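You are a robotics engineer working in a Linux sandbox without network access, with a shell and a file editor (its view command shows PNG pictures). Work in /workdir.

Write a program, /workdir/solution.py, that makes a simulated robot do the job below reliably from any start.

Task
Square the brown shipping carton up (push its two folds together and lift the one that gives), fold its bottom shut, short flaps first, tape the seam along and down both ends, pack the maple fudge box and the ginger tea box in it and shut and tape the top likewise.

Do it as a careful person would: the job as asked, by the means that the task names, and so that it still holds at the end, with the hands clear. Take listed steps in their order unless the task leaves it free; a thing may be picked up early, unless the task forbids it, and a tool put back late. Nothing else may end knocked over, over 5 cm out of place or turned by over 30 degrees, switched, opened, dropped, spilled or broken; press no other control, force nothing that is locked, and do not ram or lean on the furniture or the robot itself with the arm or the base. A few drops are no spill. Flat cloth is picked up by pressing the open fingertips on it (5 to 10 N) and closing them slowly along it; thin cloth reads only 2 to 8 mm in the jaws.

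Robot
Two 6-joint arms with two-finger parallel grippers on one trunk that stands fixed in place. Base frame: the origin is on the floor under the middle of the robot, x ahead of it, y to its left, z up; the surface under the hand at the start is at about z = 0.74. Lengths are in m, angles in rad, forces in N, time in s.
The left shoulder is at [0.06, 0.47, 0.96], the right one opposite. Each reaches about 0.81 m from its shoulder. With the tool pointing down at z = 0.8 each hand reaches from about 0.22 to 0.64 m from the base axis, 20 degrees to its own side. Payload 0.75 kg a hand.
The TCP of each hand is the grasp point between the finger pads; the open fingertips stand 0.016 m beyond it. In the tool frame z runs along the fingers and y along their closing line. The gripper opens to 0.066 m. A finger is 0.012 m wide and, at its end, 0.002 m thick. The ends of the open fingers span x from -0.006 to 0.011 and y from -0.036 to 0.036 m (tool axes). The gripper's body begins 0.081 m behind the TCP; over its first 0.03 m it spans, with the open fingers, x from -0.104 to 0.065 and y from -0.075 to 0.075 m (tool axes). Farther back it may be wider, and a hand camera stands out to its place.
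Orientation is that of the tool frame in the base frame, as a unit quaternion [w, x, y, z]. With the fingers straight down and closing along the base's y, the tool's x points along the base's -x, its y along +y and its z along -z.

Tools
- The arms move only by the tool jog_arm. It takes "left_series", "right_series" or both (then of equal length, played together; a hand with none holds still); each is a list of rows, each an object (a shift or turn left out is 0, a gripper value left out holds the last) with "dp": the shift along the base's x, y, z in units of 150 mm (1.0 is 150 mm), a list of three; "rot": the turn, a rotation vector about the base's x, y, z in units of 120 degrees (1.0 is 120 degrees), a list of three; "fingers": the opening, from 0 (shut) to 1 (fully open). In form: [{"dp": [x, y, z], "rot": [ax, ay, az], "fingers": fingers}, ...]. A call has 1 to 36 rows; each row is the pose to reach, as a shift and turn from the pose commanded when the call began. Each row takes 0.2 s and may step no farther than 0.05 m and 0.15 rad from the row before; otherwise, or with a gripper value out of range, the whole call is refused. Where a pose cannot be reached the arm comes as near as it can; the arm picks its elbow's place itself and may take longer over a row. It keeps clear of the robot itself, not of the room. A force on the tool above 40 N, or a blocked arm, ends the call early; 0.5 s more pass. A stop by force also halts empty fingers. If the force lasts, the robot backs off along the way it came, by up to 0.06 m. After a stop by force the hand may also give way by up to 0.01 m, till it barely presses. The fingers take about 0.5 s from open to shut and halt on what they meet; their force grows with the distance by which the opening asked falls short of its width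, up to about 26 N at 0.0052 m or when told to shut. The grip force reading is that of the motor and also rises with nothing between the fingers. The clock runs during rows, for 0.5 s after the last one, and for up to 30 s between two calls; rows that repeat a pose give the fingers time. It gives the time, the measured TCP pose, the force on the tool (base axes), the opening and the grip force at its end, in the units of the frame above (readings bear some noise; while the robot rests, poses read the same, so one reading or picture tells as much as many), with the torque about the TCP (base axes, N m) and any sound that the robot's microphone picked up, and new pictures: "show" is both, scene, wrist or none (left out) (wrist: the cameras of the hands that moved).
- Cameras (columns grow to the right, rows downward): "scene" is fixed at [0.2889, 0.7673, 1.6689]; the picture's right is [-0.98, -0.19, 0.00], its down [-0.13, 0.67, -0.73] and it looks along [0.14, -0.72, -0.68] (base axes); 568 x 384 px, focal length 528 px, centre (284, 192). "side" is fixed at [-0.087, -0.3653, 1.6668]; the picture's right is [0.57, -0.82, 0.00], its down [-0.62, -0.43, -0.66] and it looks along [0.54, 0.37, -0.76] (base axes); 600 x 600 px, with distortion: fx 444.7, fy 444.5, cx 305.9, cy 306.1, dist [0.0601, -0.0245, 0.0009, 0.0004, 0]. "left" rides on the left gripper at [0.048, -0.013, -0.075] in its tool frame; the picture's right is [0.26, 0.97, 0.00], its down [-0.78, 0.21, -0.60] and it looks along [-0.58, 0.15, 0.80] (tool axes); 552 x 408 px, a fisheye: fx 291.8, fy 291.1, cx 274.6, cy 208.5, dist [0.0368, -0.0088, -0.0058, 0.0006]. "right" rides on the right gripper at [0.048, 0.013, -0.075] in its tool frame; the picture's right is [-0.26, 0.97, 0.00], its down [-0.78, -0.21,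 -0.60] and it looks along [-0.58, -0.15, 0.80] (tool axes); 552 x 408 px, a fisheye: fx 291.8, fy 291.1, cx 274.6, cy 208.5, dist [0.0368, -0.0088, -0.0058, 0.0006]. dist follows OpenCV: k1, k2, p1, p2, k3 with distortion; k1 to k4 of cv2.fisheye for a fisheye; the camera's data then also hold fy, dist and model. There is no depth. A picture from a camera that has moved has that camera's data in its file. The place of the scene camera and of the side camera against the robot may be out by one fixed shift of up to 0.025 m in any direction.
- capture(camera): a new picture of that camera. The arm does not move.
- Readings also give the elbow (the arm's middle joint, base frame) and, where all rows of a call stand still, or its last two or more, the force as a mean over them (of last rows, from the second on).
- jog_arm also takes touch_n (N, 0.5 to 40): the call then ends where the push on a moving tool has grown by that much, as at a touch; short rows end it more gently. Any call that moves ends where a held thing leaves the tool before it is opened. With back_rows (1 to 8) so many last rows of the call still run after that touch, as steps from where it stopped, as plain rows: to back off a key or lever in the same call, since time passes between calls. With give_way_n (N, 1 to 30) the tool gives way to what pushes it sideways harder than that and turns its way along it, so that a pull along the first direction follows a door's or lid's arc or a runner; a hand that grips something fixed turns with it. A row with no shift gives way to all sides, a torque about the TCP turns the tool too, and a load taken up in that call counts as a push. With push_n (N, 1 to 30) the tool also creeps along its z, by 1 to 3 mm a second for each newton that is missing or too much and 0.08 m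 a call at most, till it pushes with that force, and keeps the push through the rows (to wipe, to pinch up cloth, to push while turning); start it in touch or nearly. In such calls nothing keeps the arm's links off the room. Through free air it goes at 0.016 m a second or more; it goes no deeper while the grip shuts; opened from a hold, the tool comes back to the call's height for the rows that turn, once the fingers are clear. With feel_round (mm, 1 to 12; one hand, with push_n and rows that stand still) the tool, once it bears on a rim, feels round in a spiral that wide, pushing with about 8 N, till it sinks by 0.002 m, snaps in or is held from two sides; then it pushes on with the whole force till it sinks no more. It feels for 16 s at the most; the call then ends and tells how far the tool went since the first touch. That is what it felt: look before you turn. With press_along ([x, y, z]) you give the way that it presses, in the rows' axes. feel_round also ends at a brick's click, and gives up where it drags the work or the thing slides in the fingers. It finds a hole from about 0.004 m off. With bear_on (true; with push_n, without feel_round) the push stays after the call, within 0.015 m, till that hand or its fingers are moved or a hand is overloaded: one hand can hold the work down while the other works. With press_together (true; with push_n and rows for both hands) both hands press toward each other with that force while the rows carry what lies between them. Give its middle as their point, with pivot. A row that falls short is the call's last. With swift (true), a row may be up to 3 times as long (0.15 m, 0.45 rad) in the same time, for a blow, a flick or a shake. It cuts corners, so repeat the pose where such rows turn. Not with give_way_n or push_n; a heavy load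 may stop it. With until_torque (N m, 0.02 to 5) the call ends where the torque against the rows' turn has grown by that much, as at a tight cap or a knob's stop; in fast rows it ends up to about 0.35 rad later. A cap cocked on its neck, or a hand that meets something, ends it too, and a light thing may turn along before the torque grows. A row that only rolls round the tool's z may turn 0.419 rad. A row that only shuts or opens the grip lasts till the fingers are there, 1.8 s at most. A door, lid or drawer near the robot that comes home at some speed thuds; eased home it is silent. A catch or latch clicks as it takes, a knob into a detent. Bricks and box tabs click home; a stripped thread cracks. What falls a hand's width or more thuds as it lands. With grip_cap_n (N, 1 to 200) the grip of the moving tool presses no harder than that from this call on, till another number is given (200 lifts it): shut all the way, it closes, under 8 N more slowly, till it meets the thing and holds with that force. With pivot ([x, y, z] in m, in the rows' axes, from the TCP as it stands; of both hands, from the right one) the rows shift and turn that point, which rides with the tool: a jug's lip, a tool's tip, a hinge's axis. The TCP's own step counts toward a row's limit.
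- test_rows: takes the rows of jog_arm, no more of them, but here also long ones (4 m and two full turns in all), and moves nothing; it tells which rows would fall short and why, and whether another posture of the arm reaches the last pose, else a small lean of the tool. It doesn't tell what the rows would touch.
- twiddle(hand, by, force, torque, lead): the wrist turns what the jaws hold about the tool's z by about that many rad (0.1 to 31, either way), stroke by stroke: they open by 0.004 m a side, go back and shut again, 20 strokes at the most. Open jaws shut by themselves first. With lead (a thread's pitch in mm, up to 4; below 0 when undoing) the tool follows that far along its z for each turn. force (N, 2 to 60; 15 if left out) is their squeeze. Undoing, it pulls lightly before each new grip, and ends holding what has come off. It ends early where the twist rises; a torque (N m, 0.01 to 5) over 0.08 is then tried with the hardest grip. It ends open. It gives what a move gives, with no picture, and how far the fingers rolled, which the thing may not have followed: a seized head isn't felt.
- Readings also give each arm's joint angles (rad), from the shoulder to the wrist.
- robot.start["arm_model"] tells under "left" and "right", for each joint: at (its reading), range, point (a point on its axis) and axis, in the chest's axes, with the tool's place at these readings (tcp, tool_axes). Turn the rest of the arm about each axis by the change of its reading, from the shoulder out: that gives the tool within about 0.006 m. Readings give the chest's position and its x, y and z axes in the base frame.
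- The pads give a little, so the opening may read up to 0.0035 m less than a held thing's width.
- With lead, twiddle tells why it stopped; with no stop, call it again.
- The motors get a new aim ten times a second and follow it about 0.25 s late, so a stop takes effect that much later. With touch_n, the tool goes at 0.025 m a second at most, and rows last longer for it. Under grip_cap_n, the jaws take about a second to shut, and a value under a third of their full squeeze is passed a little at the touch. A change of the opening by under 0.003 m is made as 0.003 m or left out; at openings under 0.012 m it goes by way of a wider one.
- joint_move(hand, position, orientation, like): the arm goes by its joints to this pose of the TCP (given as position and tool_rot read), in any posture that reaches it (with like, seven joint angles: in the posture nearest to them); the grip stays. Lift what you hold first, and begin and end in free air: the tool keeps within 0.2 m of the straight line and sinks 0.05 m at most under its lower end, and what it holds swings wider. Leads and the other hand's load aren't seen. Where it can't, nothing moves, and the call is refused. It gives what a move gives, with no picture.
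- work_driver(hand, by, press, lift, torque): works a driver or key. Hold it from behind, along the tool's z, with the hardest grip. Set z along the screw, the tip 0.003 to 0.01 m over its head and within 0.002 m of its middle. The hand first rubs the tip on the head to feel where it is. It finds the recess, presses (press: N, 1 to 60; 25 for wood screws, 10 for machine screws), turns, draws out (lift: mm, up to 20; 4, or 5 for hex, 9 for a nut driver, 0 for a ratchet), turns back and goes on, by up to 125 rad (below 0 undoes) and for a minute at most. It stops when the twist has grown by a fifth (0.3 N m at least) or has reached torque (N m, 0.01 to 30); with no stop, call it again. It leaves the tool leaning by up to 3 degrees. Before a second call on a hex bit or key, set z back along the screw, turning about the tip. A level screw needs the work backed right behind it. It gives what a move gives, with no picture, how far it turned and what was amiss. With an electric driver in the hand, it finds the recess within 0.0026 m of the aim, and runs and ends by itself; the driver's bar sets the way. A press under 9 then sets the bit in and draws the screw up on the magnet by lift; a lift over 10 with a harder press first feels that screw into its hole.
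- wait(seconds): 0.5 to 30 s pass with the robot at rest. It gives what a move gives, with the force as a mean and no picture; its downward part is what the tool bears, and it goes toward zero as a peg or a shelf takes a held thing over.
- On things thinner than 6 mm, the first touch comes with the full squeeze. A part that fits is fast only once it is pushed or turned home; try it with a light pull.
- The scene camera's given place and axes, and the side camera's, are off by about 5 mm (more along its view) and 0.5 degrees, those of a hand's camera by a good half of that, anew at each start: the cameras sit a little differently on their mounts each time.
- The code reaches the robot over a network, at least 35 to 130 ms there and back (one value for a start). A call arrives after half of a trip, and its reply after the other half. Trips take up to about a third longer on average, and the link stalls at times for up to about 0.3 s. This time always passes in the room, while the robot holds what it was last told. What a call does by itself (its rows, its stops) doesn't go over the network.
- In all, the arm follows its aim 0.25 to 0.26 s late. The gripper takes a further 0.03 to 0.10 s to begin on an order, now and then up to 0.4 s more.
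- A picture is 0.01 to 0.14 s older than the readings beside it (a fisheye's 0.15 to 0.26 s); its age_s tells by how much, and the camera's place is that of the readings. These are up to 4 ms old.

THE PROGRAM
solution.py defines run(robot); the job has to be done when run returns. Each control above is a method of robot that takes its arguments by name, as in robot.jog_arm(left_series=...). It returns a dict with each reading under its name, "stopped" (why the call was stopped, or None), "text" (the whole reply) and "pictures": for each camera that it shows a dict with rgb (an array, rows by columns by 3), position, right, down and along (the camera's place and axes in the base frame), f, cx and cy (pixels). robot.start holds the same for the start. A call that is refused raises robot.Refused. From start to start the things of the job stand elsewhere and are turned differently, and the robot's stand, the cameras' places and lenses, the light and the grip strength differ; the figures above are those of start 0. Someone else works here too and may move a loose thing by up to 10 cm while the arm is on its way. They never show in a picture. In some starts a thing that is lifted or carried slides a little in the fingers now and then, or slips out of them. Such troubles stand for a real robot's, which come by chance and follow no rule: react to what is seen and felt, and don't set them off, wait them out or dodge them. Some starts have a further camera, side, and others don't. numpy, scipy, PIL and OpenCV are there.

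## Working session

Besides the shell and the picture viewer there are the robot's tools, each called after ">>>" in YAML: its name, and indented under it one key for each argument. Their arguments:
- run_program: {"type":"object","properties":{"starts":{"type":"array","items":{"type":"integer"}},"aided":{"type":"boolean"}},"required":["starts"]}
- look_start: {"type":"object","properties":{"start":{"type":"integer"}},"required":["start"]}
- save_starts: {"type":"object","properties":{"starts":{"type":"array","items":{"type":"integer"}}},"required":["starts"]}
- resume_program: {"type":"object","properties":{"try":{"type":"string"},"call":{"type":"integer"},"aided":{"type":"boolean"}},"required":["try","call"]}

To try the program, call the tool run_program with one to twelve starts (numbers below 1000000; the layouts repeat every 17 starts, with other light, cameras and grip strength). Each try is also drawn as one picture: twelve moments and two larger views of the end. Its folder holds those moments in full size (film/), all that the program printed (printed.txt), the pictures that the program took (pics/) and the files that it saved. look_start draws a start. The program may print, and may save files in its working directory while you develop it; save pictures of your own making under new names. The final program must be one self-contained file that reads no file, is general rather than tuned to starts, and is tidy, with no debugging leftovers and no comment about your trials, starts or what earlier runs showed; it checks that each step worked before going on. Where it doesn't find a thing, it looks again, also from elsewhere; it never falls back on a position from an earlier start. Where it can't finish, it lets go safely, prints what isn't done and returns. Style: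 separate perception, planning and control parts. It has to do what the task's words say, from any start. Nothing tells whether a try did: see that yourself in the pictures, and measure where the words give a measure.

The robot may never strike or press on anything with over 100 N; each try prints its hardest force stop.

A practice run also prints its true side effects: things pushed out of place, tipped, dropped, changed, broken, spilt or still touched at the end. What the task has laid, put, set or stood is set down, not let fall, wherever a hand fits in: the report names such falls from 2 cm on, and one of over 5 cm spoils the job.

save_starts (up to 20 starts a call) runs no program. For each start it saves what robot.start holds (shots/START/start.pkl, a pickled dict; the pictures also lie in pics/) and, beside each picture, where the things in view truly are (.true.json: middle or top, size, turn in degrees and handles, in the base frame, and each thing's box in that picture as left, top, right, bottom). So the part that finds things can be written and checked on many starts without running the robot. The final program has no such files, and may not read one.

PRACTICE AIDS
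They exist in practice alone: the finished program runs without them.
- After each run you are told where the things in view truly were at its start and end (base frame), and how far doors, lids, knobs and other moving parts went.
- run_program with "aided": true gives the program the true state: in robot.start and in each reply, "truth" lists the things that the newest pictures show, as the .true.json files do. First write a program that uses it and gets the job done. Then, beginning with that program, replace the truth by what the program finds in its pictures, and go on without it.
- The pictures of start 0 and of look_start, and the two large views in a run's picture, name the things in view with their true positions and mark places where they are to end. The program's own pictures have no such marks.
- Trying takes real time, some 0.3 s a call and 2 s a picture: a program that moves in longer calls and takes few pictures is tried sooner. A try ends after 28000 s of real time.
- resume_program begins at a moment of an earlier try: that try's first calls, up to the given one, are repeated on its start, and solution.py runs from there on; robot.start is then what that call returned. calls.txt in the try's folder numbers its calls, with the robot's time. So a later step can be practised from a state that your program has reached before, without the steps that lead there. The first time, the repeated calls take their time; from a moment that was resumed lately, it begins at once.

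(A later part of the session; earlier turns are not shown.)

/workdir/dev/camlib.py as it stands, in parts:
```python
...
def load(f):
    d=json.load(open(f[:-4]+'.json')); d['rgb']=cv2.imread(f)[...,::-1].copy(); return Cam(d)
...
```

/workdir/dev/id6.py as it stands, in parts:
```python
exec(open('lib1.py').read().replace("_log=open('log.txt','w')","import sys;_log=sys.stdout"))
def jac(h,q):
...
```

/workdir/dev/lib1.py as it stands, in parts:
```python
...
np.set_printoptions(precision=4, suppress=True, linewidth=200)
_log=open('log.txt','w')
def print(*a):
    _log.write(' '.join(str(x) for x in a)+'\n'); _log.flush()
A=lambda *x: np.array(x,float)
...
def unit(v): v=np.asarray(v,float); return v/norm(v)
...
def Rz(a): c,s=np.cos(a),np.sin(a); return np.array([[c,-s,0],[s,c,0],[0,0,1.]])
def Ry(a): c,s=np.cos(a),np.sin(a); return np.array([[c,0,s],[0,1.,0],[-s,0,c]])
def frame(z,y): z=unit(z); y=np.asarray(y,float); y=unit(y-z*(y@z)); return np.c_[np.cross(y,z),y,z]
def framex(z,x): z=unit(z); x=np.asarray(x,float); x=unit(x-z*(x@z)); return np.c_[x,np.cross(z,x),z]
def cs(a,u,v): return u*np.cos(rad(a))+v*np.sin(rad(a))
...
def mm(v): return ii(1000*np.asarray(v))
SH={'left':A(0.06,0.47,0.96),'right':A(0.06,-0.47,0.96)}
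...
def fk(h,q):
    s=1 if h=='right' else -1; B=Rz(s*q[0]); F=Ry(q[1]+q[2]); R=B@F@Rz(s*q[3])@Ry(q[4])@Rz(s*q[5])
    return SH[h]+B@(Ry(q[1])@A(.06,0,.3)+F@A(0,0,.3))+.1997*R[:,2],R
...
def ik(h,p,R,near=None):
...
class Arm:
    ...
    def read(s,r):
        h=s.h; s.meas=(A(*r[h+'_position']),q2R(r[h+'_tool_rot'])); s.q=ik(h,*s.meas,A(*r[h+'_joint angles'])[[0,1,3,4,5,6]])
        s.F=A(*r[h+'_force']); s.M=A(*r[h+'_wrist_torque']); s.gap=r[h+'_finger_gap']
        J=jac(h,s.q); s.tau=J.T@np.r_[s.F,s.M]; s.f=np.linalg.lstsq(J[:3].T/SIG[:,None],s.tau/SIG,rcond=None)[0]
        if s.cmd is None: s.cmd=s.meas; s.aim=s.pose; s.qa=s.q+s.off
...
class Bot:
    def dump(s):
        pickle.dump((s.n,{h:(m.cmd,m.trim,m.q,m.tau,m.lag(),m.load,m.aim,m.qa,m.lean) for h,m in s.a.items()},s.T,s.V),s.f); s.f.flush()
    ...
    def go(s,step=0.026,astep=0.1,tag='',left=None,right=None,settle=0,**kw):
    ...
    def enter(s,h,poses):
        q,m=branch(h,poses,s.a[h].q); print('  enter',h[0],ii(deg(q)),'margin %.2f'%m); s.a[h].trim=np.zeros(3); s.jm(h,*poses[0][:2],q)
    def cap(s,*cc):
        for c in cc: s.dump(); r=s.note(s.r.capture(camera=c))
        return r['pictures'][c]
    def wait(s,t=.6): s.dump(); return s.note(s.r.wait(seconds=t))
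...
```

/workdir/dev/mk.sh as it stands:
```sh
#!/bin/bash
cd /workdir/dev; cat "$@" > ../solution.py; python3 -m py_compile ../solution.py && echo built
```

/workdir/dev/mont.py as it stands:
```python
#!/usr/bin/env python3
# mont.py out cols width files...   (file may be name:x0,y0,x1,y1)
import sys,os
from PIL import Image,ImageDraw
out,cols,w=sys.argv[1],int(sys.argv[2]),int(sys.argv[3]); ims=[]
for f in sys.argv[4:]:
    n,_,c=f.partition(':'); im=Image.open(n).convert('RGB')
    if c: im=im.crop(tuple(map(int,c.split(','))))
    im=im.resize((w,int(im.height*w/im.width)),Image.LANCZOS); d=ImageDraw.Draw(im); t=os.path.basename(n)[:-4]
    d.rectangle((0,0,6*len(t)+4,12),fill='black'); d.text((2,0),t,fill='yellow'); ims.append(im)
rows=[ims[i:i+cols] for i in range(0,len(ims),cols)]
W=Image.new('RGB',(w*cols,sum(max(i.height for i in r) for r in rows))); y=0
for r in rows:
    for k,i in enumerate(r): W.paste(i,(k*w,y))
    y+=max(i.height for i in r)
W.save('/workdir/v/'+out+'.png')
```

View /workdir/v/a.png

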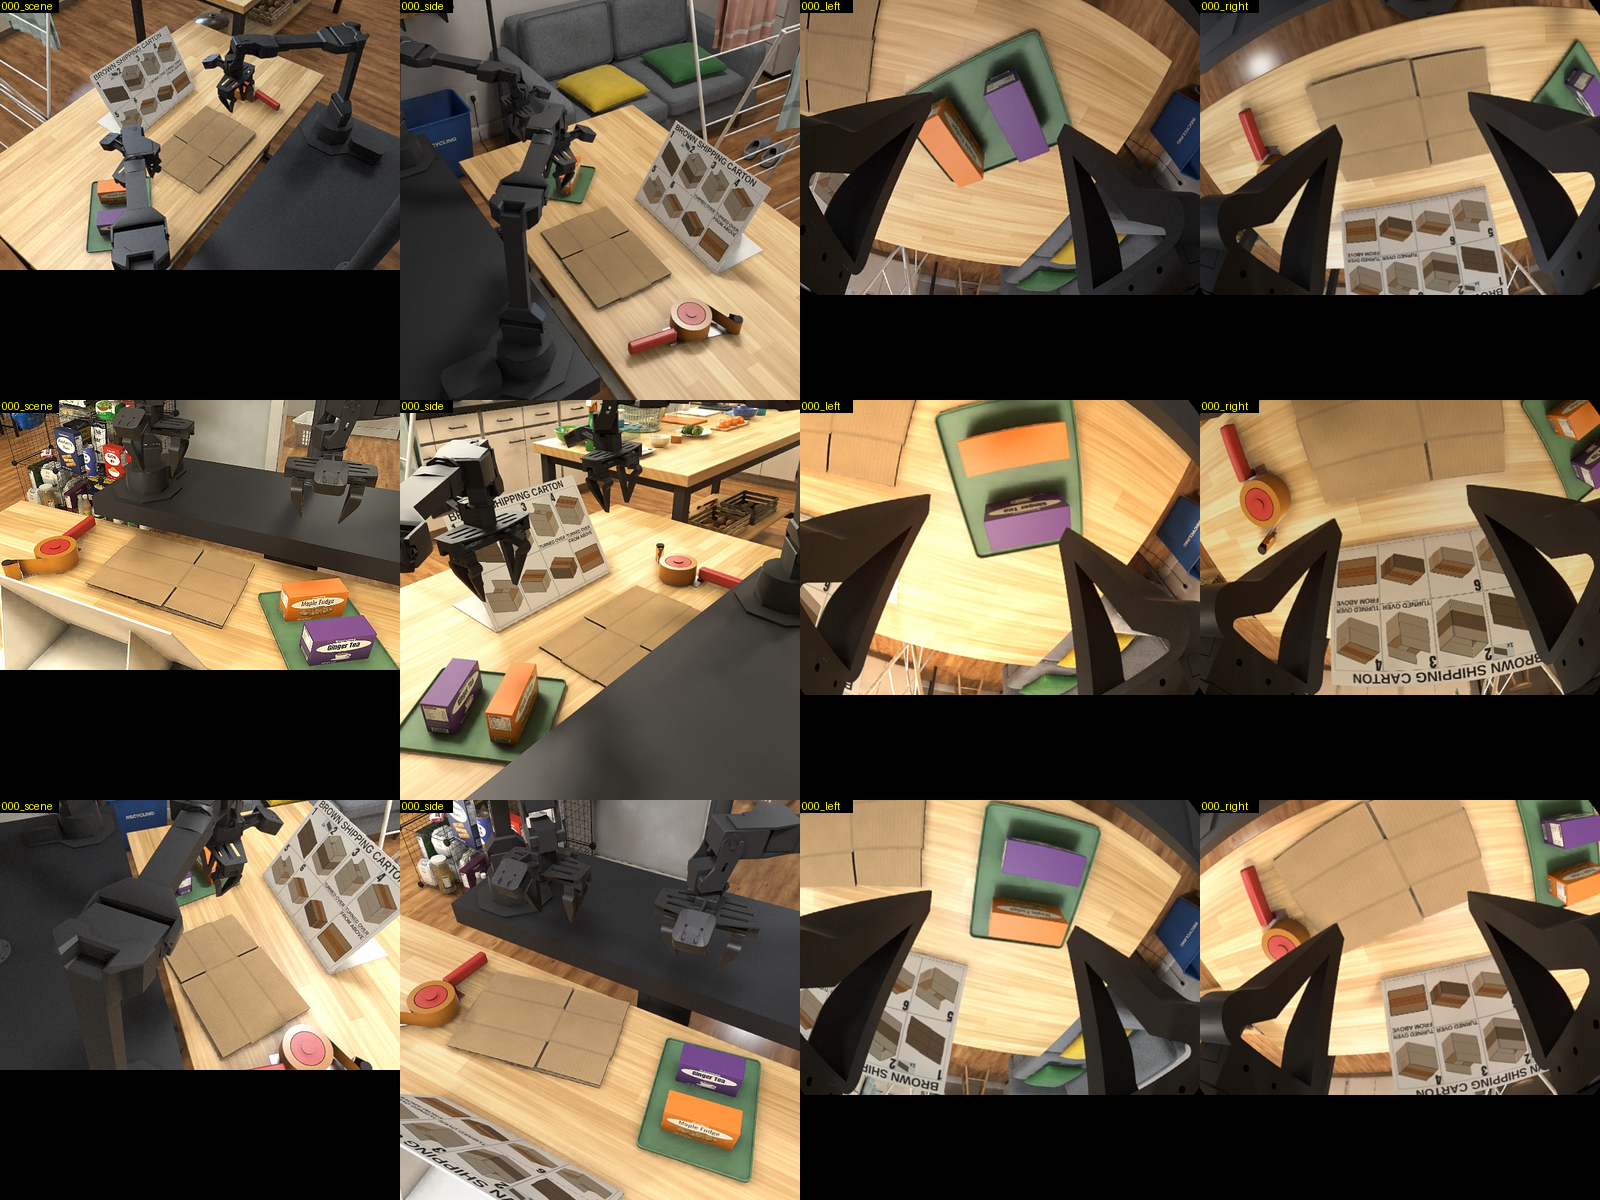

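```bash
cd /workdir; cat sumtruth.py | head -20; python - <<'E'
import json,glob
for n in range(17):
    T={}
    for f in glob.glob(f'/workdir/shots/{n}/pics/*.true.json'):
        t=json.load(open(f))
        for x in (t if isinstance(t,list) else t['things']): T[x['name']]=x
    print(n,*[(k,*v['centre'][:2],int(v['yaw']))+(tuple(v['size']) if n in(0,1,7) else ()) for k,v in T.items() if 'yaw' in v and 'centre' in v])
E
```

```text
import json,glob,pickle,sys,numpy as np
for s in range(17):
    T={}
    for f in glob.glob(f'shots/{s}/pics/*.true.json'):
        for t in json.load(open(f))['things']: T[t['name']]=t
    d=pickle.load(open(f'shots/{s}/start.pkl','rb'))
    print('==',s,list(d['pictures']),d['left_position'],d['right_position'],d['chest position'],d['pictures']['scene']['position'],d['arm_model']['left']['point'][1])
    for n,t in T.items():
        if 'flap' in n or 'wall' in n: continue
        print('  ',n,t.get('centre',t.get('top')),t['size'],t['yaw'],t.get('foot_top_z'),t.get('handles',''))
    print('   ',[(n[22:],t['now']) for n,t in T.items() if 'flap' in n or 'wall' in n])
0 ('brown shipping carton', 0.501, -0.223, -74, 0.22, 0.101, 0.004) ('maple fudge box', 0.574, 0.091, -149, 0.135, 0.048, 0.072) ('ginger tea box', 0.514, 0.192, -149, 0.125, 0.052, 0.07) ('red tape gun', 0.493, -0.568, -5, 0.307, 0.125, 0.058)
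1 ('brown shipping carton', 0.511, -0.21, -94, 0.22, 0.101, 0.004) ('maple fudge box', 0.469, 0.084, 132, 0.135, 0.048, 0.072) ('ginger tea box', 0.556, 0.162, 132, 0.125, 0.052, 0.07) ('treat tray', 0.515, 0.125, 132, 0.21, 0.27, 0.011)
2 ('brown shipping carton', 0.528, -0.19, -91) ('maple fudge box', 0.453, 0.144, 0) ('ginger tea box', 0.453, 0.027, 0) ('treat tray', 0.453, 0.082, 0)
3 ('brown shipping carton', 0.32, -0.175, -90) ('maple fudge box', 0.318, 0.099, 122) ('ginger tea box', 0.418, 0.161, 122) ('treat tray', 0.371, 0.132, 122) ('carton leaflet', 0.66, -0.25, -90) ('red tape gun', 0.36, -0.57, 0)
4 ('brown shipping carton', 0.447, -0.125, -91) ('maple fudge box', 0.535, 0.16, -136) ('ginger tea box', 0.454, 0.244, -136) ('treat tray', 0.492, 0.204, -136)
5 ('brown shipping carton', 0.472, -0.147, -69) ('maple fudge box', 0.526, 0.177, 64) ('ginger tea box', 0.631, 0.126, 64) ('red tape gun', 0.509, -0.546, -24)
6 ('brown shipping carton', 0.309, -0.077, -67) ('maple fudge box', 0.327, 0.27, 8) ('ginger tea box', 0.343, 0.154, 8) ('treat tray', 0.335, 0.209, 8) ('carton leaflet', 0.681, -0.116, -100) ('red tape gun', 0.338, -0.449, -1)
7 ('maple fudge box', 0.53, 0.206, -15, 0.135, 0.048, 0.072) ('ginger tea box', 0.5, 0.092, -15, 0.125, 0.052, 0.07)
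8 ('maple fudge box', 0.636, 0.154, -109) ('ginger tea box', 0.525, 0.192, -109)
9 ('brown shipping carton', 0.344, -0.11, -79) ('maple fudge box', 0.436, 0.23, -80) ('ginger tea box', 0.32, 0.21, -80) ('treat tray', 0.375, 0.219, -80) ('red tape gun', 0.409, -0.439, -7)
10 ('brown shipping carton', 0.43, -0.226, -114) ('maple fudge box', 0.549, 0.086, -76) ('ginger tea box', 0.435, 0.058, -76) ('red tape gun', 0.434, -0.577, 4) ('carton leaflet', 0.744, -0.366, -92)
11 ('brown shipping carton', 0.426, -0.159, -79) ('maple fudge box', 0.488, 0.198, 36) ('ginger tea box', 0.558, 0.104, 36) ('treat tray', 0.525, 0.148, 36)
12 ('brown shipping carton', 0.316, -0.072, -73) ('maple fudge box', 0.459, 0.309, 21) ('ginger tea box', 0.501, 0.199, 21) ('treat tray', 0.481, 0.251, 21)
13 ('maple fudge box', 0.535, 0.144, -147) ('ginger tea box', 0.471, 0.242, -147)
14 ('brown shipping carton', 0.47, -0.025, -90) ('maple fudge box', 0.441, 0.257, 108) ('ginger tea box', 0.552, 0.293, 108) ('treat tray', 0.5, 0.276, 108) ('red tape gun', 0.51, -0.419, 0)
15 ('brown shipping carton', 0.356, -0.097, -87) ('maple fudge box', 0.416, 0.182, 87) ('ginger tea box', 0.533, 0.176, 87) ('treat tray', 0.478, 0.179, 87)
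16 ('brown shipping carton', 0.444, -0.032, -85) ('maple fudge box', 0.521, 0.216, 174) ('ginger tea box', 0.533, 0.332, 174)
```

```bash
cd /workdir/dev; cat > e24.py <<'E'
def view(h,az,r,z,t,roll):
    W=SH[h]+r*cs(az,X,Y); W[2]=z; d=unit(t-W); R=frame(d,-np.cross(Z,cs(az,X,Y))*-1)
    R=framex(d,np.cross(d,np.cross(Z,cs(az,X,Y))))@Rz(rad(roll))@Ry(rad(10)); return W+.1997*R[:,2],R
def main(robot):
    b=Bot(robot); b.quiet=True; b.strict=False; D=[]
    b.go(left=[(*b.L.aim,0)]*3,right=[(*b.R.aim,0)]*3)
    def shot(h,P):
        try: b.enter(h,[P])
        except robot.Refused as e: print('refused',e); return
        b.wait(.5); q=b.a[h].q; pic=b.cap(h); r=b.last; print(h,mm(b.a[h].q-q),sorted(k for k in b.fresh if 'flap' not in k and 'wall' not in k))
        D.append((h,{k:v for k,v in r.items() if k not in('pictures','text')},pic))
    def survey(h,az): t=SH[h]+.42*cs(az,X,Y); t[2]=.74; return view(h,az,.40,1.28,t,0)
    for h,az in(('right',10),('left',-55),('left',-20),('right',45)): shot(h,survey(h,az))
    c=A(*b.T['back wall']['centre'])*.8+.2*A(*b.T['left wall']['centre']); tr=(A(*b.T['maple fudge box']['centre'])+A(*b.T['ginger tea box']['centre']))/2
    for h,t,park in(('right',c,10),('left',(c+tr)/2,-20)):
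        e=t-SH[h]; a=deg(np.arctan2(e[1],e[0]))
        for da,r,z,ro in((0,.5,1.2,0),(-20,.42,1.2,80),(20,.42,1.2,-80),(0,.25,1.15,0),(0,.33,1.33,150)): shot(h,view(h,a+da,r,z,t,ro))
        b.enter(h,[survey(h,park)])
    pickle.dump((D,b.T),open('id.pkl','wb'))
E
./mk.sh lib1.py e24.py; cat pl.py; python - <<'E'
exec(open('lib1.py').read().replace("_log=open('log.txt','w')","import sys;_log=sys.stdout")); exec(open('e24.py').read())
t=SH['right']+.42*cs(10,X,Y); t[2]=.74; P=view('right',10,.4,1.28,t,0); print(P,deg(ik('right',*P)))
print(fk('right',A(.543,.047,1.684,0,1.428,.539)))
E
```

```text
built
import sys
exec(open('lib1.py').read().replace("_log=open('log.txt','w')","_log=sys.stdout")); exec(open('st.py').read())
(array([ 0.4952, -0.3933,  1.0848]), array([[ 0.9629,  0.1736,  0.2068],
       [ 0.1698, -0.9848,  0.0365],
       [ 0.21  ,  0.    , -0.9777]])) [ 10.       8.0961  75.8883  -0.      83.8945 180.    ]
(array([ 0.374 , -0.2805,  1.0093]), array([[-0.9999, -0.0041, -0.0149],
       [-0.0039,  1.    , -0.009 ],
       [ 0.0149, -0.0089, -0.9998]]))
```

```bash
cd /workdir/dev; sed -i 's/R=framex(d,np.cross(d,np.cross(Z,cs(az,X,Y))))/R=framex(d,-np.cross(d,np.cross(Z,cs(az,X,Y))))/; s/t=SH\[h\]+.42\*cs(az,X,Y); t\[2\]=.74; return view(h,az,.40,1.28,t,0)/t=SH[h]+.40*cs(az,X,Y); t[2]=.74; return view(h,az,.45,1.27,t,0)/' e24.py; ./mk.sh lib1.py e24.py
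```

```text
built
```

>>> run_program:
  starts: [0,3,5,6,8,10]
  aided: true

```text
start 0: the program ran to its end; ended at 53 s after 45 calls; force stops 0; side effects: none; picture: runs/054_start0/film.png
truly, at the start (base frame, m): brown shipping carton middle [0.501, -0.223, 0.742], turned -74.0 degrees; maple fudge box middle [0.574, 0.091, 0.78], turned -149.0 degrees; brown shipping carton inside top [0.458, -0.235, 0.818], turned -74.0 degrees; ginger tea box middle [0.514, 0.192, 0.779], turned -149.0 degrees; brown shipping carton left bottom flap middle [0.41, -0.212, 0.748], turned to 0.0 degrees (shut 90.0, open 0.0); brown shipping carton front bottom flap middle [0.416, -0.247, 0.742], turned to 0.0 degrees (shut 90.0, open 0.0); brown shipping carton back bottom flap middle [0.457, -0.391, 0.751], turned to 0.0 degrees (shut 90.0, open 0.0); brown shipping carton left wall middle [0.492, -0.189, 0.748], turned to 2.0 degrees (shut 90.0, open 0.0); brown shipping carton back wall middle [0.542, -0.367, 0.751], turned to 178.0 degrees (shut 90.0, open 0.0); brown shipping carton left top flap middle [0.574, -0.166, 0.748], turned to 0.0 degrees (shut 90.0, open 0.0); brown shipping carton front top flap middle [0.587, -0.199, 0.742], turned to 0.0 degrees (shut 90.0, open 0.0); brown shipping carton back top flap middle [0.628, -0.343, 0.751], turned to 0.0 degrees (shut 90.0, open 0.0); red tape gun middle [0.493, -0.568, 0.769], turned -5.0 degrees
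truly, at the end (base frame, m): maple fudge box middle [0.574, 0.091, 0.78], turned -149.0 degrees; brown shipping carton inside top [0.458, -0.235, 0.818], turned -74.0 degrees; ginger tea box middle [0.514, 0.192, 0.779], turned -149.0 degrees; brown shipping carton back bottom flap middle [0.457, -0.391, 0.751], turned to 0.0 degrees (shut 90.0, open 0.0); brown shipping carton back wall middle [0.542, -0.367, 0.751], turned to 178.0 degrees (shut 90.0, open 0.0); red tape gun middle [0.493, -0.568, 0.769], turned -5.0 degrees; brown shipping carton front bottom flap middle [0.416, -0.247, 0.742], turned to 0.0 degrees (shut 90.0, open 0.0); brown shipping carton back top flap middle [0.628, -0.343, 0.751], turned to 0.0 degrees (shut 90.0, open 0.0); brown shipping carton left bottom flap middle [0.41, -0.212, 0.748], turned to 0.0 degrees (shut 90.0, open 0.0); brown shipping carton left wall middle [0.492, -0.189, 0.748], turned to 2.0 degrees (shut 90.0, open 0.0); treat tray middle [0.542, 0.145, 0.745], turned -149.0 degrees; brown shipping carton front top flap middle [0.587, -0.199, 0.742], turned to 0.0 degrees (shut 90.0, open 0.0); brown shipping carton left top flap middle [0.574, -0.166, 0.748], turned to 0.0 degrees (shut 90.0, open 0.0)
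truly, parts that move: brown shipping carton left bottom flap turns from 90 (shut) to 0 (open) degrees: 0 at the start, 0 to 0 on the way, 0 at the end; brown shipping carton front bottom flap turns from 90 (shut) to 0 (open) degrees: 0 at the start, 0 to 0 on the way, 0 at the end; brown shipping carton back bottom flap turns from 90 (shut) to 0 (open) degrees: 0 at the start, 0 to 0 on the way, 0 at the end; brown shipping carton left wall turns from 90 (shut) to 0 (open) degrees: 2 at the start, 2 to 2 on the way, 2 at the end; brown shipping carton back wall turns from 90 (shut) to 0 (open) degrees: 178 at the start, 178 to 178 on the way, 178 at the end; brown shipping carton left top flap turns from 90 (shut) to 0 (open) degrees: 0 at the start, 0 to 0 on the way, 0 at the end; brown shipping carton front top flap turns from 90 (shut) to 0 (open) degrees: 0 at the start, 0 to 0 on the way, 0 at the end; brown shipping carton back top flap turns from 90 (shut) to 0 (open) degrees: 0 at the start, 0 to 0 on the way, 0 at the end

start 3: the program ran to its end; ended at 48 s after 45 calls; force stops 0; side effects: none; picture: runs/054_start3/film.png
truly, at the start (base frame, m): brown shipping carton middle [0.32, -0.175, 0.742], turned -90.0 degrees; maple fudge box middle [0.318, 0.099, 0.78], turned 122.0 degrees; brown shipping carton inside top [0.275, -0.175, 0.818], turned -90.0 degrees; ginger tea box middle [0.418, 0.161, 0.779], turned 122.0 degrees; treat tray middle [0.371, 0.132, 0.745], turned 122.0 degrees; brown shipping carton back top flap middle [0.409, -0.325, 0.751], turned to 0.0 degrees (shut 90.0, open 0.0); brown shipping carton back wall middle [0.32, -0.325, 0.751], turned to 178.0 degrees (shut 90.0, open 0.0); brown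 shipping carton front top flap middle [0.409, -0.175, 0.742], turned to 0.0 degrees (shut 90.0, open 0.0); brown shipping carton left top flap middle [0.405, -0.14, 0.748], turned to 0.0 degrees (shut 90.0, open 0.0); brown shipping carton left wall middle [0.32, -0.14, 0.748], turned to 2.0 degrees (shut 90.0, open 0.0); brown shipping carton right top flap middle [0.405, -0.36, 0.744], turned to -0.0 degrees (shut 90.0, open 0.0); brown shipping carton back bottom flap middle [0.231, -0.325, 0.751], turned to 0.0 degrees (shut 90.0, open 0.0); brown shipping carton front bottom flap middle [0.231, -0.175, 0.742], turned to 0.0 degrees (shut 90.0, open 0.0); brown shipping carton left bottom flap middle [0.235, -0.14, 0.748], turned to 0.0 degrees (shut 90.0, open 0.0); carton leaflet middle [0.66, -0.25, 0.873], turned -90.0 degrees; red tape gun middle [0.36, -0.57, 0.769], turned 0.0 degrees
truly, at the end (base frame, m): brown shipping carton middle [0.32, -0.175, 0.742], turned -90.0 degrees; maple fudge box middle [0.318, 0.099, 0.78], turned 122.0 degrees; brown shipping carton inside top [0.275, -0.175, 0.818], turned -90.0 degrees; ginger tea box middle [0.418, 0.161, 0.779], turned 122.0 degrees; brown shipping carton back top flap middle [0.409, -0.325, 0.751], turned to 0.0 degrees (shut 90.0, open 0.0); brown shipping carton right top flap middle [0.405, -0.36, 0.744], turned to -0.0 degrees (shut 90.0, open 0.0); red tape gun middle [0.36, -0.57, 0.769], turned 0.0 degrees; carton leaflet middle [0.66, -0.25, 0.873], turned -90.0 degrees; brown shipping carton back wall middle [0.32, -0.325, 0.751], turned to 178.0 degrees (shut 90.0, open 0.0); treat tray middle [0.371, 0.132, 0.745], turned 122.0 degrees; brown shipping carton back bottom flap middle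 [0.231, -0.325, 0.751], turned to 0.0 degrees (shut 90.0, open 0.0); brown shipping carton front top flap middle [0.409, -0.175, 0.742], turned to 0.0 degrees (shut 90.0, open 0.0); brown shipping carton left top flap middle [0.405, -0.14, 0.748], turned to 0.0 degrees (shut 90.0, open 0.0); brown shipping carton left wall middle [0.32, -0.14, 0.748], turned to 2.0 degrees (shut 90.0, open 0.0)
truly, parts that move: brown shipping carton back top flap turns from 90 (shut) to 0 (open) degrees: 0 at the start, 0 to 0 on the way, 0 at the end; brown shipping carton back wall turns from 90 (shut) to 0 (open) degrees: 178 at the start, 178 to 178 on the way, 178 at the end; brown shipping carton front top flap turns from 90 (shut) to 0 (open) degrees: 0 at the start, 0 to 0 on the way, 0 at the end; brown shipping carton left top flap turns from 90 (shut) to 0 (open) degrees: 0 at the start, 0 to 0 on the way, 0 at the end; brown shipping carton left wall turns from 90 (shut) to 0 (open) degrees: 2 at the start, 2 to 2 on the way, 2 at the end; brown shipping carton right top flap turns from 90 (shut) to 0 (open) degrees: -0 at the start, -0 to -0 on the way, -0 at the end; brown shipping carton back bottom flap turns from 90 (shut) to 0 (open) degrees: 0 at the start, 0 to 0 on the way, 0 at the end; brown shipping carton front bottom flap turns from 90 (shut) to 0 (open) degrees: 0 at the start, 0 to 0 on the way, 0 at the end

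start 5: the program ran to its end; ended at 51 s after 45 calls; force stops 0; side effects: none; picture: runs/054_start5/film.png
truly, at the start (base frame, m): brown shipping carton middle [0.472, -0.147, 0.742], turned -69.0 degrees; maple fudge box middle [0.526, 0.177, 0.78], turned 64.0 degrees; brown shipping carton inside top [0.431, -0.164, 0.818], turned -69.0 degrees; ginger tea box middle [0.631, 0.126, 0.779], turned 64.0 degrees; brown shipping carton front bottom flap middle [0.39, -0.18, 0.742], turned to 0.0 degrees (shut 90.0, open 0.0); brown shipping carton back bottom flap middle [0.444, -0.319, 0.751], turned to 0.0 degrees (shut 90.0, open 0.0); brown shipping carton left bottom flap middle [0.38, -0.145, 0.748], turned to 0.0 degrees (shut 90.0, open 0.0); brown shipping carton right bottom flap middle [0.461, -0.351, 0.744], turned to -0.0 degrees (shut 90.0, open 0.0); brown shipping carton back wall middle [0.527, -0.287, 0.751], turned to 178.0 degrees (shut 90.0, open 0.0); brown shipping carton left wall middle [0.46, -0.115, 0.748], turned to 2.0 degrees (shut 90.0, open 0.0); brown shipping carton right wall middle [0.54, -0.32, 0.744], turned to 2.0 degrees (shut 90.0, open 0.0); brown shipping carton front top flap middle [0.555, -0.115, 0.742], turned to 0.0 degrees (shut 90.0, open 0.0); brown shipping carton left top flap middle [0.539, -0.084, 0.748], turned to 0.0 degrees (shut 90.0, open 0.0); brown shipping carton back top flap middle [0.61, -0.255, 0.751], turned to 0.0 degrees (shut 90.0, open 0.0); brown shipping carton right top flap middle [0.619, -0.289, 0.744], turned to -0.0 degrees (shut 90.0, open 0.0); red tape gun middle [0.509, -0.546, 0.769], turned -24.0 degrees
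truly, at the end (base frame, m): brown shipping carton middle [0.472, -0.147, 0.742], turned -69.0 degrees; maple fudge box middle [0.526, 0.177, 0.78], turned 64.0 degrees; brown shipping carton inside top [0.431, -0.164, 0.818], turned -69.0 degrees; ginger tea box middle [0.631, 0.126, 0.779], turned 64.0 degrees; brown shipping carton back bottom flap middle [0.444, -0.319, 0.751], turned to 0.0 degrees (shut 90.0, open 0.0); brown shipping carton right bottom flap middle [0.461, -0.351, 0.744], turned to -0.0 degrees (shut 90.0, open 0.0); brown shipping carton right wall middle [0.54, -0.32, 0.744], turned to 2.0 degrees (shut 90.0, open 0.0); brown shipping carton back wall middle [0.527, -0.287, 0.751], turned to 178.0 degrees (shut 90.0, open 0.0); red tape gun middle [0.509, -0.546, 0.769], turned -24.0 degrees; brown shipping carton right top flap middle [0.619, -0.289, 0.744], turned to -0.0 degrees (shut 90.0, open 0.0); brown shipping carton back top flap middle [0.61, -0.255, 0.751], turned to 0.0 degrees (shut 90.0, open 0.0); brown shipping carton front bottom flap middle [0.39, -0.18, 0.742], turned to 0.0 degrees (shut 90.0, open 0.0); treat tray middle [0.582, 0.15, 0.745], turned 64.0 degrees; brown shipping carton left bottom flap middle [0.38, -0.145, 0.748], turned to 0.0 degrees (shut 90.0, open 0.0); brown shipping carton left wall middle [0.46, -0.115, 0.748], turned to 2.0 degrees (shut 90.0, open 0.0)
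truly, parts that move: brown shipping carton front bottom flap turns from 90 (shut) to 0 (open) degrees: 0 at the start, 0 to 0 on the way, 0 at the end; brown shipping carton back bottom flap turns from 90 (shut) to 0 (open) degrees: 0 at the start, 0 to 0 on the way, 0 at the end; brown shipping carton left bottom flap turns from 90 (shut) to 0 (open) degrees: 0 at the start, 0 to 0 on the way, 0 at the end; brown shipping carton right bottom flap turns from 90 (shut) to 0 (open) degrees: -0 at the start, -0 to -0 on the way, -0 at the end; brown shipping carton back wall turns from 90 (shut) to 0 (open) degrees: 178 at the start, 178 to 178 on the way, 178 at the end; brown shipping carton left wall turns from 90 (shut) to 0 (open) degrees: 2 at the start, 2 to 2 on the way, 2 at the end; brown shipping carton right wall turns from 90 (shut) to 0 (open) degrees: 2 at the start, 2 to 2 on the way, 2 at the end; brown shipping carton front top flap turns from 90 (shut) to 0 (open) degrees: 0 at the start, 0 to 0 on the way, 0 at the end

start 6: the program ran to its end; ended at 48 s after 45 calls; force stops 0; side effects: none; picture: runs/054_start6/film.png
truly, at the start (base frame, m): brown shipping carton middle [0.309, -0.077, 0.742], turned -67.0 degrees; maple fudge box middle [0.327, 0.27, 0.78], turned 8.0 degrees; brown shipping carton inside top [0.268, -0.094, 0.818], turned -67.0 degrees; ginger tea box middle [0.343, 0.154, 0.779], turned 8.0 degrees; treat tray middle [0.335, 0.209, 0.745], turned 8.0 degrees; brown shipping carton left wall middle [0.295, -0.045, 0.748], turned to 2.0 degrees (shut 90.0, open 0.0); brown shipping carton back wall middle [0.368, -0.215, 0.751], turned to 178.0 degrees (shut 90.0, open 0.0); brown shipping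 carton left top flap middle [0.373, -0.011, 0.748], turned to 0.0 degrees (shut 90.0, open 0.0); brown shipping carton front top flap middle [0.39, -0.042, 0.742], turned to 0.0 degrees (shut 90.0, open 0.0); brown shipping carton left bottom flap middle [0.217, -0.078, 0.748], turned to 0.0 degrees (shut 90.0, open 0.0); brown shipping carton front bottom flap middle [0.227, -0.112, 0.742], turned to 0.0 degrees (shut 90.0, open 0.0); brown shipping carton back top flap middle [0.449, -0.18, 0.751], turned to 0.0 degrees (shut 90.0, open 0.0); brown shipping carton back bottom flap middle [0.286, -0.25, 0.751], turned to 0.0 degrees (shut 90.0, open 0.0); carton leaflet middle [0.681, -0.116, 0.873], turned -100.0 degrees; red tape gun middle [0.338, -0.449, 0.769], turned -1.0 degrees
truly, at the end (base frame, m): brown shipping carton middle [0.309, -0.077, 0.742], turned -67.0 degrees; maple fudge box middle [0.327, 0.27, 0.78], turned 8.0 degrees; brown shipping carton inside top [0.268, -0.094, 0.818], turned -67.0 degrees; ginger tea box middle [0.343, 0.154, 0.779], turned 8.0 degrees; red tape gun middle [0.338, -0.449, 0.769], turned -1.0 degrees; treat tray middle [0.335, 0.209, 0.745], turned 8.0 degrees; brown shipping carton right bottom flap middle [0.303, -0.28, 0.744], turned to -0.0 degrees (shut 90.0, open 0.0); brown shipping carton back wall middle [0.368, -0.215, 0.751], turned to 178.0 degrees (shut 90.0, open 0.0); brown shipping carton back top flap middle [0.449, -0.18, 0.751], turned to 0.0 degrees (shut 90.0, open 0.0); brown shipping carton back bottom flap middle [0.286, -0.25, 0.751], turned to 0.0 degrees (shut 90.0, open 0.0); carton leaflet middle [0.681, -0.116, 0.873], turned -100.0 degrees
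truly, parts that move: brown shipping carton left wall turns from 90 (shut) to 0 (open) degrees: 2 at the start, 2 to 2 on the way, 2 at the end; brown shipping carton back wall turns from 90 (shut) to 0 (open) degrees: 178 at the start, 178 to 178 on the way, 178 at the end; brown shipping carton left top flap turns from 90 (shut) to 0 (open) degrees: 0 at the start, 0 to 0 on the way, 0 at the end; brown shipping carton front top flap turns from 90 (shut) to 0 (open) degrees: 0 at the start, 0 to 0 on the way, 0 at the end; brown shipping carton left bottom flap turns from 90 (shut) to 0 (open) degrees: 0 at the start, 0 to 0 on the way, 0 at the end; brown shipping carton front bottom flap turns from 90 (shut) to 0 (open) degrees: 0 at the start, 0 to 0 on the way, 0 at the end; brown shipping carton back top flap turns from 90 (shut) to 0 (open) degrees: 0 at the start, 0 to 0 on the way, 0 at the end; brown shipping carton back bottom flap turns from 90 (shut) to 0 (open) degrees: 0 at the start, 0 to 0 on the way, 0 at the end

start 8: the program ran to its end; ended at 49 s after 45 calls; force stops 0; side effects: none; picture: runs/054_start8/film.png
truly, at the start (base frame, m): maple fudge box middle [0.636, 0.154, 0.78], turned -109.0 degrees; brown shipping carton inside top [0.369, -0.153, 0.818], turned -66.0 degrees; ginger tea box middle [0.525, 0.192, 0.779], turned -109.0 degrees; brown shipping carton left bottom flap middle [0.317, -0.137, 0.748], turned to 0.0 degrees (shut 90.0, open 0.0); brown shipping carton front bottom flap middle [0.328, -0.171, 0.742], turned to 0.0 degrees (shut 90.0, open 0.0); brown shipping carton left wall middle [0.395, -0.102, 0.748], turned to 2.0 degrees (shut 90.0, open 0.0); brown shipping carton back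 bottom flap middle [0.391, -0.307, 0.751], turned to 0.0 degrees (shut 90.0, open 0.0); brown shipping carton back wall middle [0.471, -0.27, 0.751], turned to 178.0 degrees (shut 90.0, open 0.0); brown shipping carton right bottom flap middle [0.409, -0.338, 0.744], turned to -0.0 degrees (shut 90.0, open 0.0); brown shipping carton left top flap middle [0.472, -0.067, 0.748], turned to 0.0 degrees (shut 90.0, open 0.0); brown shipping carton front top flap middle [0.49, -0.097, 0.742], turned to 0.0 degrees (shut 90.0, open 0.0); brown shipping carton right wall middle [0.486, -0.303, 0.744], turned to 2.0 degrees (shut 90.0, open 0.0); brown shipping carton back top flap middle [0.552, -0.234, 0.751], turned to 0.0 degrees (shut 90.0, open 0.0); brown shipping carton right top flap middle [0.563, -0.267, 0.744], turned to -0.0 degrees (shut 90.0, open 0.0)
truly, at the end (base frame, m): maple fudge box middle [0.636, 0.154, 0.78], turned -109.0 degrees; brown shipping carton inside top [0.369, -0.153, 0.818], turned -66.0 degrees; ginger tea box middle [0.525, 0.192, 0.779], turned -109.0 degrees; red tape gun middle [0.426, -0.524, 0.769], turned -1.0 degrees; brown shipping carton right bottom flap middle [0.409, -0.338, 0.744], turned to -0.0 degrees (shut 90.0, open 0.0); brown shipping carton back bottom flap middle [0.391, -0.307, 0.751], turned to 0.0 degrees (shut 90.0, open 0.0); brown shipping carton right wall middle [0.486, -0.303, 0.744], turned to 2.0 degrees (shut 90.0, open 0.0); brown shipping carton back wall middle [0.471, -0.27, 0.751], turned to 178.0 degrees (shut 90.0, open 0.0); brown shipping carton right top flap middle [0.563, -0.267, 0.744], turned to -0.0 degrees (shut 90.0, open 0.0); brown shipping carton back top flap middle [0.552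, -0.234, 0.751], turned to 0.0 degrees (shut 90.0, open 0.0); treat tray middle [0.577, 0.174, 0.745], turned -109.0 degrees; brown shipping carton front bottom flap middle [0.328, -0.171, 0.742], turned to 0.0 degrees (shut 90.0, open 0.0); brown shipping carton left bottom flap middle [0.317, -0.137, 0.748], turned to 0.0 degrees (shut 90.0, open 0.0); carton leaflet middle [0.787, -0.241, 0.873], turned -93.0 degrees; brown shipping carton left wall middle [0.395, -0.102, 0.748], turned to 2.0 degrees (shut 90.0, open 0.0)
truly, parts that move: brown shipping carton left bottom flap turns from 90 (shut) to 0 (open) degrees: 0 at the start, 0 to 0 on the way, 0 at the end; brown shipping carton front bottom flap turns from 90 (shut) to 0 (open) degrees: 0 at the start, 0 to 0 on the way, 0 at the end; brown shipping carton left wall turns from 90 (shut) to 0 (open) degrees: 2 at the start, 2 to 2 on the way, 2 at the end; brown shipping carton back bottom flap turns from 90 (shut) to 0 (open) degrees: 0 at the start, 0 to 0 on the way, 0 at the end; brown shipping carton back wall turns from 90 (shut) to 0 (open) degrees: 178 at the start, 178 to 178 on the way, 178 at the end; brown shipping carton right bottom flap turns from 90 (shut) to 0 (open) degrees: -0 at the start, -0 to -0 on the way, -0 at the end; brown shipping carton left top flap turns from 90 (shut) to 0 (open) degrees: 0 at the start, 0 to 0 on the way, 0 at the end; brown shipping carton front top flap turns from 90 (shut) to 0 (open) degrees: 0 at the start, 0 to 0 on the way, 0 at the end

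start 10: the program ran to its end; ended at 51 s after 45 calls; force stops 0; side effects: none; picture: runs/054_start10/film.png
truly, at the start (base frame, m): brown shipping carton middle [0.43, -0.226, 0.742], turned -114.0 degrees; maple fudge box middle [0.549, 0.086, 0.78], turned -76.0 degrees; brown shipping carton inside top [0.389, -0.209, 0.818], turned -114.0 degrees; ginger tea box middle [0.435, 0.058, 0.779], turned -76.0 degrees; brown shipping carton back wall middle [0.37, -0.364, 0.751], turned to 178.0 degrees (shut 90.0, open 0.0); brown shipping carton back bottom flap middle [0.289, -0.328, 0.751], turned to 0.0 degrees (shut 90.0, open 0.0); brown shipping carton back top flap middle [0.452, -0.399, 0.751], turned to 0.0 degrees (shut 90.0, open 0.0); brown shipping carton left wall middle [0.444, -0.194, 0.748], turned to 2.0 degrees (shut 90.0, open 0.0); brown shipping carton front bottom flap middle [0.349, -0.191, 0.742], turned to 0.0 degrees (shut 90.0, open 0.0); brown shipping carton front top flap middle [0.511, -0.262, 0.742], turned to 0.0 degrees (shut 90.0, open 0.0); brown shipping carton left bottom flap middle [0.366, -0.16, 0.748], turned to 0.0 degrees (shut 90.0, open 0.0); brown shipping carton left top flap middle [0.522, -0.228, 0.748], turned to 0.0 degrees (shut 90.0, open 0.0); red tape gun middle [0.434, -0.577, 0.769], turned 4.0 degrees; carton leaflet middle [0.744, -0.366, 0.873], turned -92.0 degrees
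truly, at the end (base frame, m): brown shipping carton middle [0.43, -0.226, 0.742], turned -114.0 degrees; maple fudge box middle [0.549, 0.086, 0.78], turned -76.0 degrees; brown shipping carton inside top [0.389, -0.209, 0.818], turned -114.0 degrees; ginger tea box middle [0.435, 0.058, 0.779], turned -76.0 degrees; brown shipping carton back top flap middle [0.452, -0.399, 0.751], turned to 0.0 degrees (shut 90.0, open 0.0); brown shipping carton back wall middle [0.37, -0.364, 0.751], turned to 178.0 degrees (shut 90.0, open 0.0); red tape gun middle [0.434, -0.577, 0.769], turned 4.0 degrees; brown shipping carton front top flap middle [0.511, -0.262, 0.742], turned to 0.0 degrees (shut 90.0, open 0.0); brown shipping carton back bottom flap middle [0.289, -0.328, 0.751], turned to 0.0 degrees (shut 90.0, open 0.0); brown shipping carton left top flap middle [0.522, -0.228, 0.748], turned to 0.0 degrees (shut 90.0, open 0.0); carton leaflet middle [0.744, -0.366, 0.873], turned -92.0 degrees; brown shipping carton left wall middle [0.444, -0.194, 0.748], turned to 2.0 degrees (shut 90.0, open 0.0); brown shipping carton front bottom flap middle [0.349, -0.191, 0.742], turned to 0.0 degrees (shut 90.0, open 0.0); brown shipping carton left bottom flap middle [0.366, -0.16, 0.748], turned to 0.0 degrees (shut 90.0, open 0.0); treat tray middle [0.489, 0.071, 0.745], turned -76.0 degrees
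truly, parts that move: brown shipping carton back wall turns from 90 (shut) to 0 (open) degrees: 178 at the start, 178 to 178 on the way, 178 at the end; brown shipping carton back bottom flap turns from 90 (shut) to 0 (open) degrees: 0 at the start, 0 to 0 on the way, 0 at the end; brown shipping carton back top flap turns from 90 (shut) to 0 (open) degrees: 0 at the start, 0 to 0 on the way, 0 at the end; brown shipping carton left wall turns from 90 (shut) to 0 (open) degrees: 2 at the start, 2 to 2 on the way, 2 at the end; brown shipping carton front bottom flap turns from 90 (shut) to 0 (open) degrees: 0 at the start, 0 to 0 on the way, 0 at the end; brown shipping carton front top flap turns from 90 (shut) to 0 (open) degrees: 0 at the start, 0 to 0 on the way, 0 at the end; brown shipping carton left bottom flap turns from 90 (shut) to 0 (open) degrees: 0 at the start, 0 to 0 on the way, 0 at the end; brown shipping carton left top flap turns from 90 (shut) to 0 (open) degrees: 0 at the start, 0 to 0 on the way, 0 at the end
```

```bash
cd /workdir; grep -c refused runs/054*/log.txt | tr '\n' ' '; grep enter runs/054_start6/log.txt | tr '\n' ' '; grep -v enter runs/054_start6/log.txt | cut -c1-22 | tr '\n' ' '; python dev/mont.py a 4 400 $(ls runs/054_start6/pics/*.png | grep -v 000_)
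```

```text
runs/054_start0/log.txt:0 runs/054_start10/log.txt:0 runs/054_start3/log.txt:0 runs/054_start5/log.txt:0 runs/054_start6/log.txt:0 runs/054_start8/log.txt:0   enter r (10,19,63,0,114,0) margin 0.20   enter l (55,19,63,0,114,0) margin 0.20   enter l (20,19,63,0,114,0) margin 0.20   enter r (45,19,63,0,114,0) margin 0.20   enter r (45,30,59,0,113,0) margin 0.22   enter r (25,12,85,27,89,79) margin 0.64   enter r (65,12,85,-27,89,-79) margin 0.64   enter r (45,-16,129,0,55,0) margin 0.85   enter r (45,-4,82,5,86,150) margin 0.43   enter r (10,19,63,0,114,0) margin 0.20   enter l (58,30,59,0,97,0) margin 0.50   enter l (78,12,85,-33,76,-70) margin 0.86   enter l (38,12,85,33,76,70) margin 0.86   enter l (58,-16,129,0,41,0) margin 0.61   enter l (58,-4,82,-5,74,-149) margin 0.45   enter l (20,19,63,0,114,0) margin 0.20 right (0,0,0,0,0,0) [' left (0,0,0,0,0,0) ['b left (0,0,0,0,0,0) ['b right (0,0,0,0,0,0) [' right (0,0,0,0,0,0) [' right (0,0,0,0,0,0) [' right (0,0,0,0,0,0) [' right (0,0,0,0,0,0) [' right (0,0,0,0,0,0) [' left (0,0,0,0,0,0) ['b left (0,0,0,0,0,0) ['b left (0,0,0,0,0,0) ['b left (0,0,0,0,0,0) ['b left (0,0,0,0,0,0) ['b 
```

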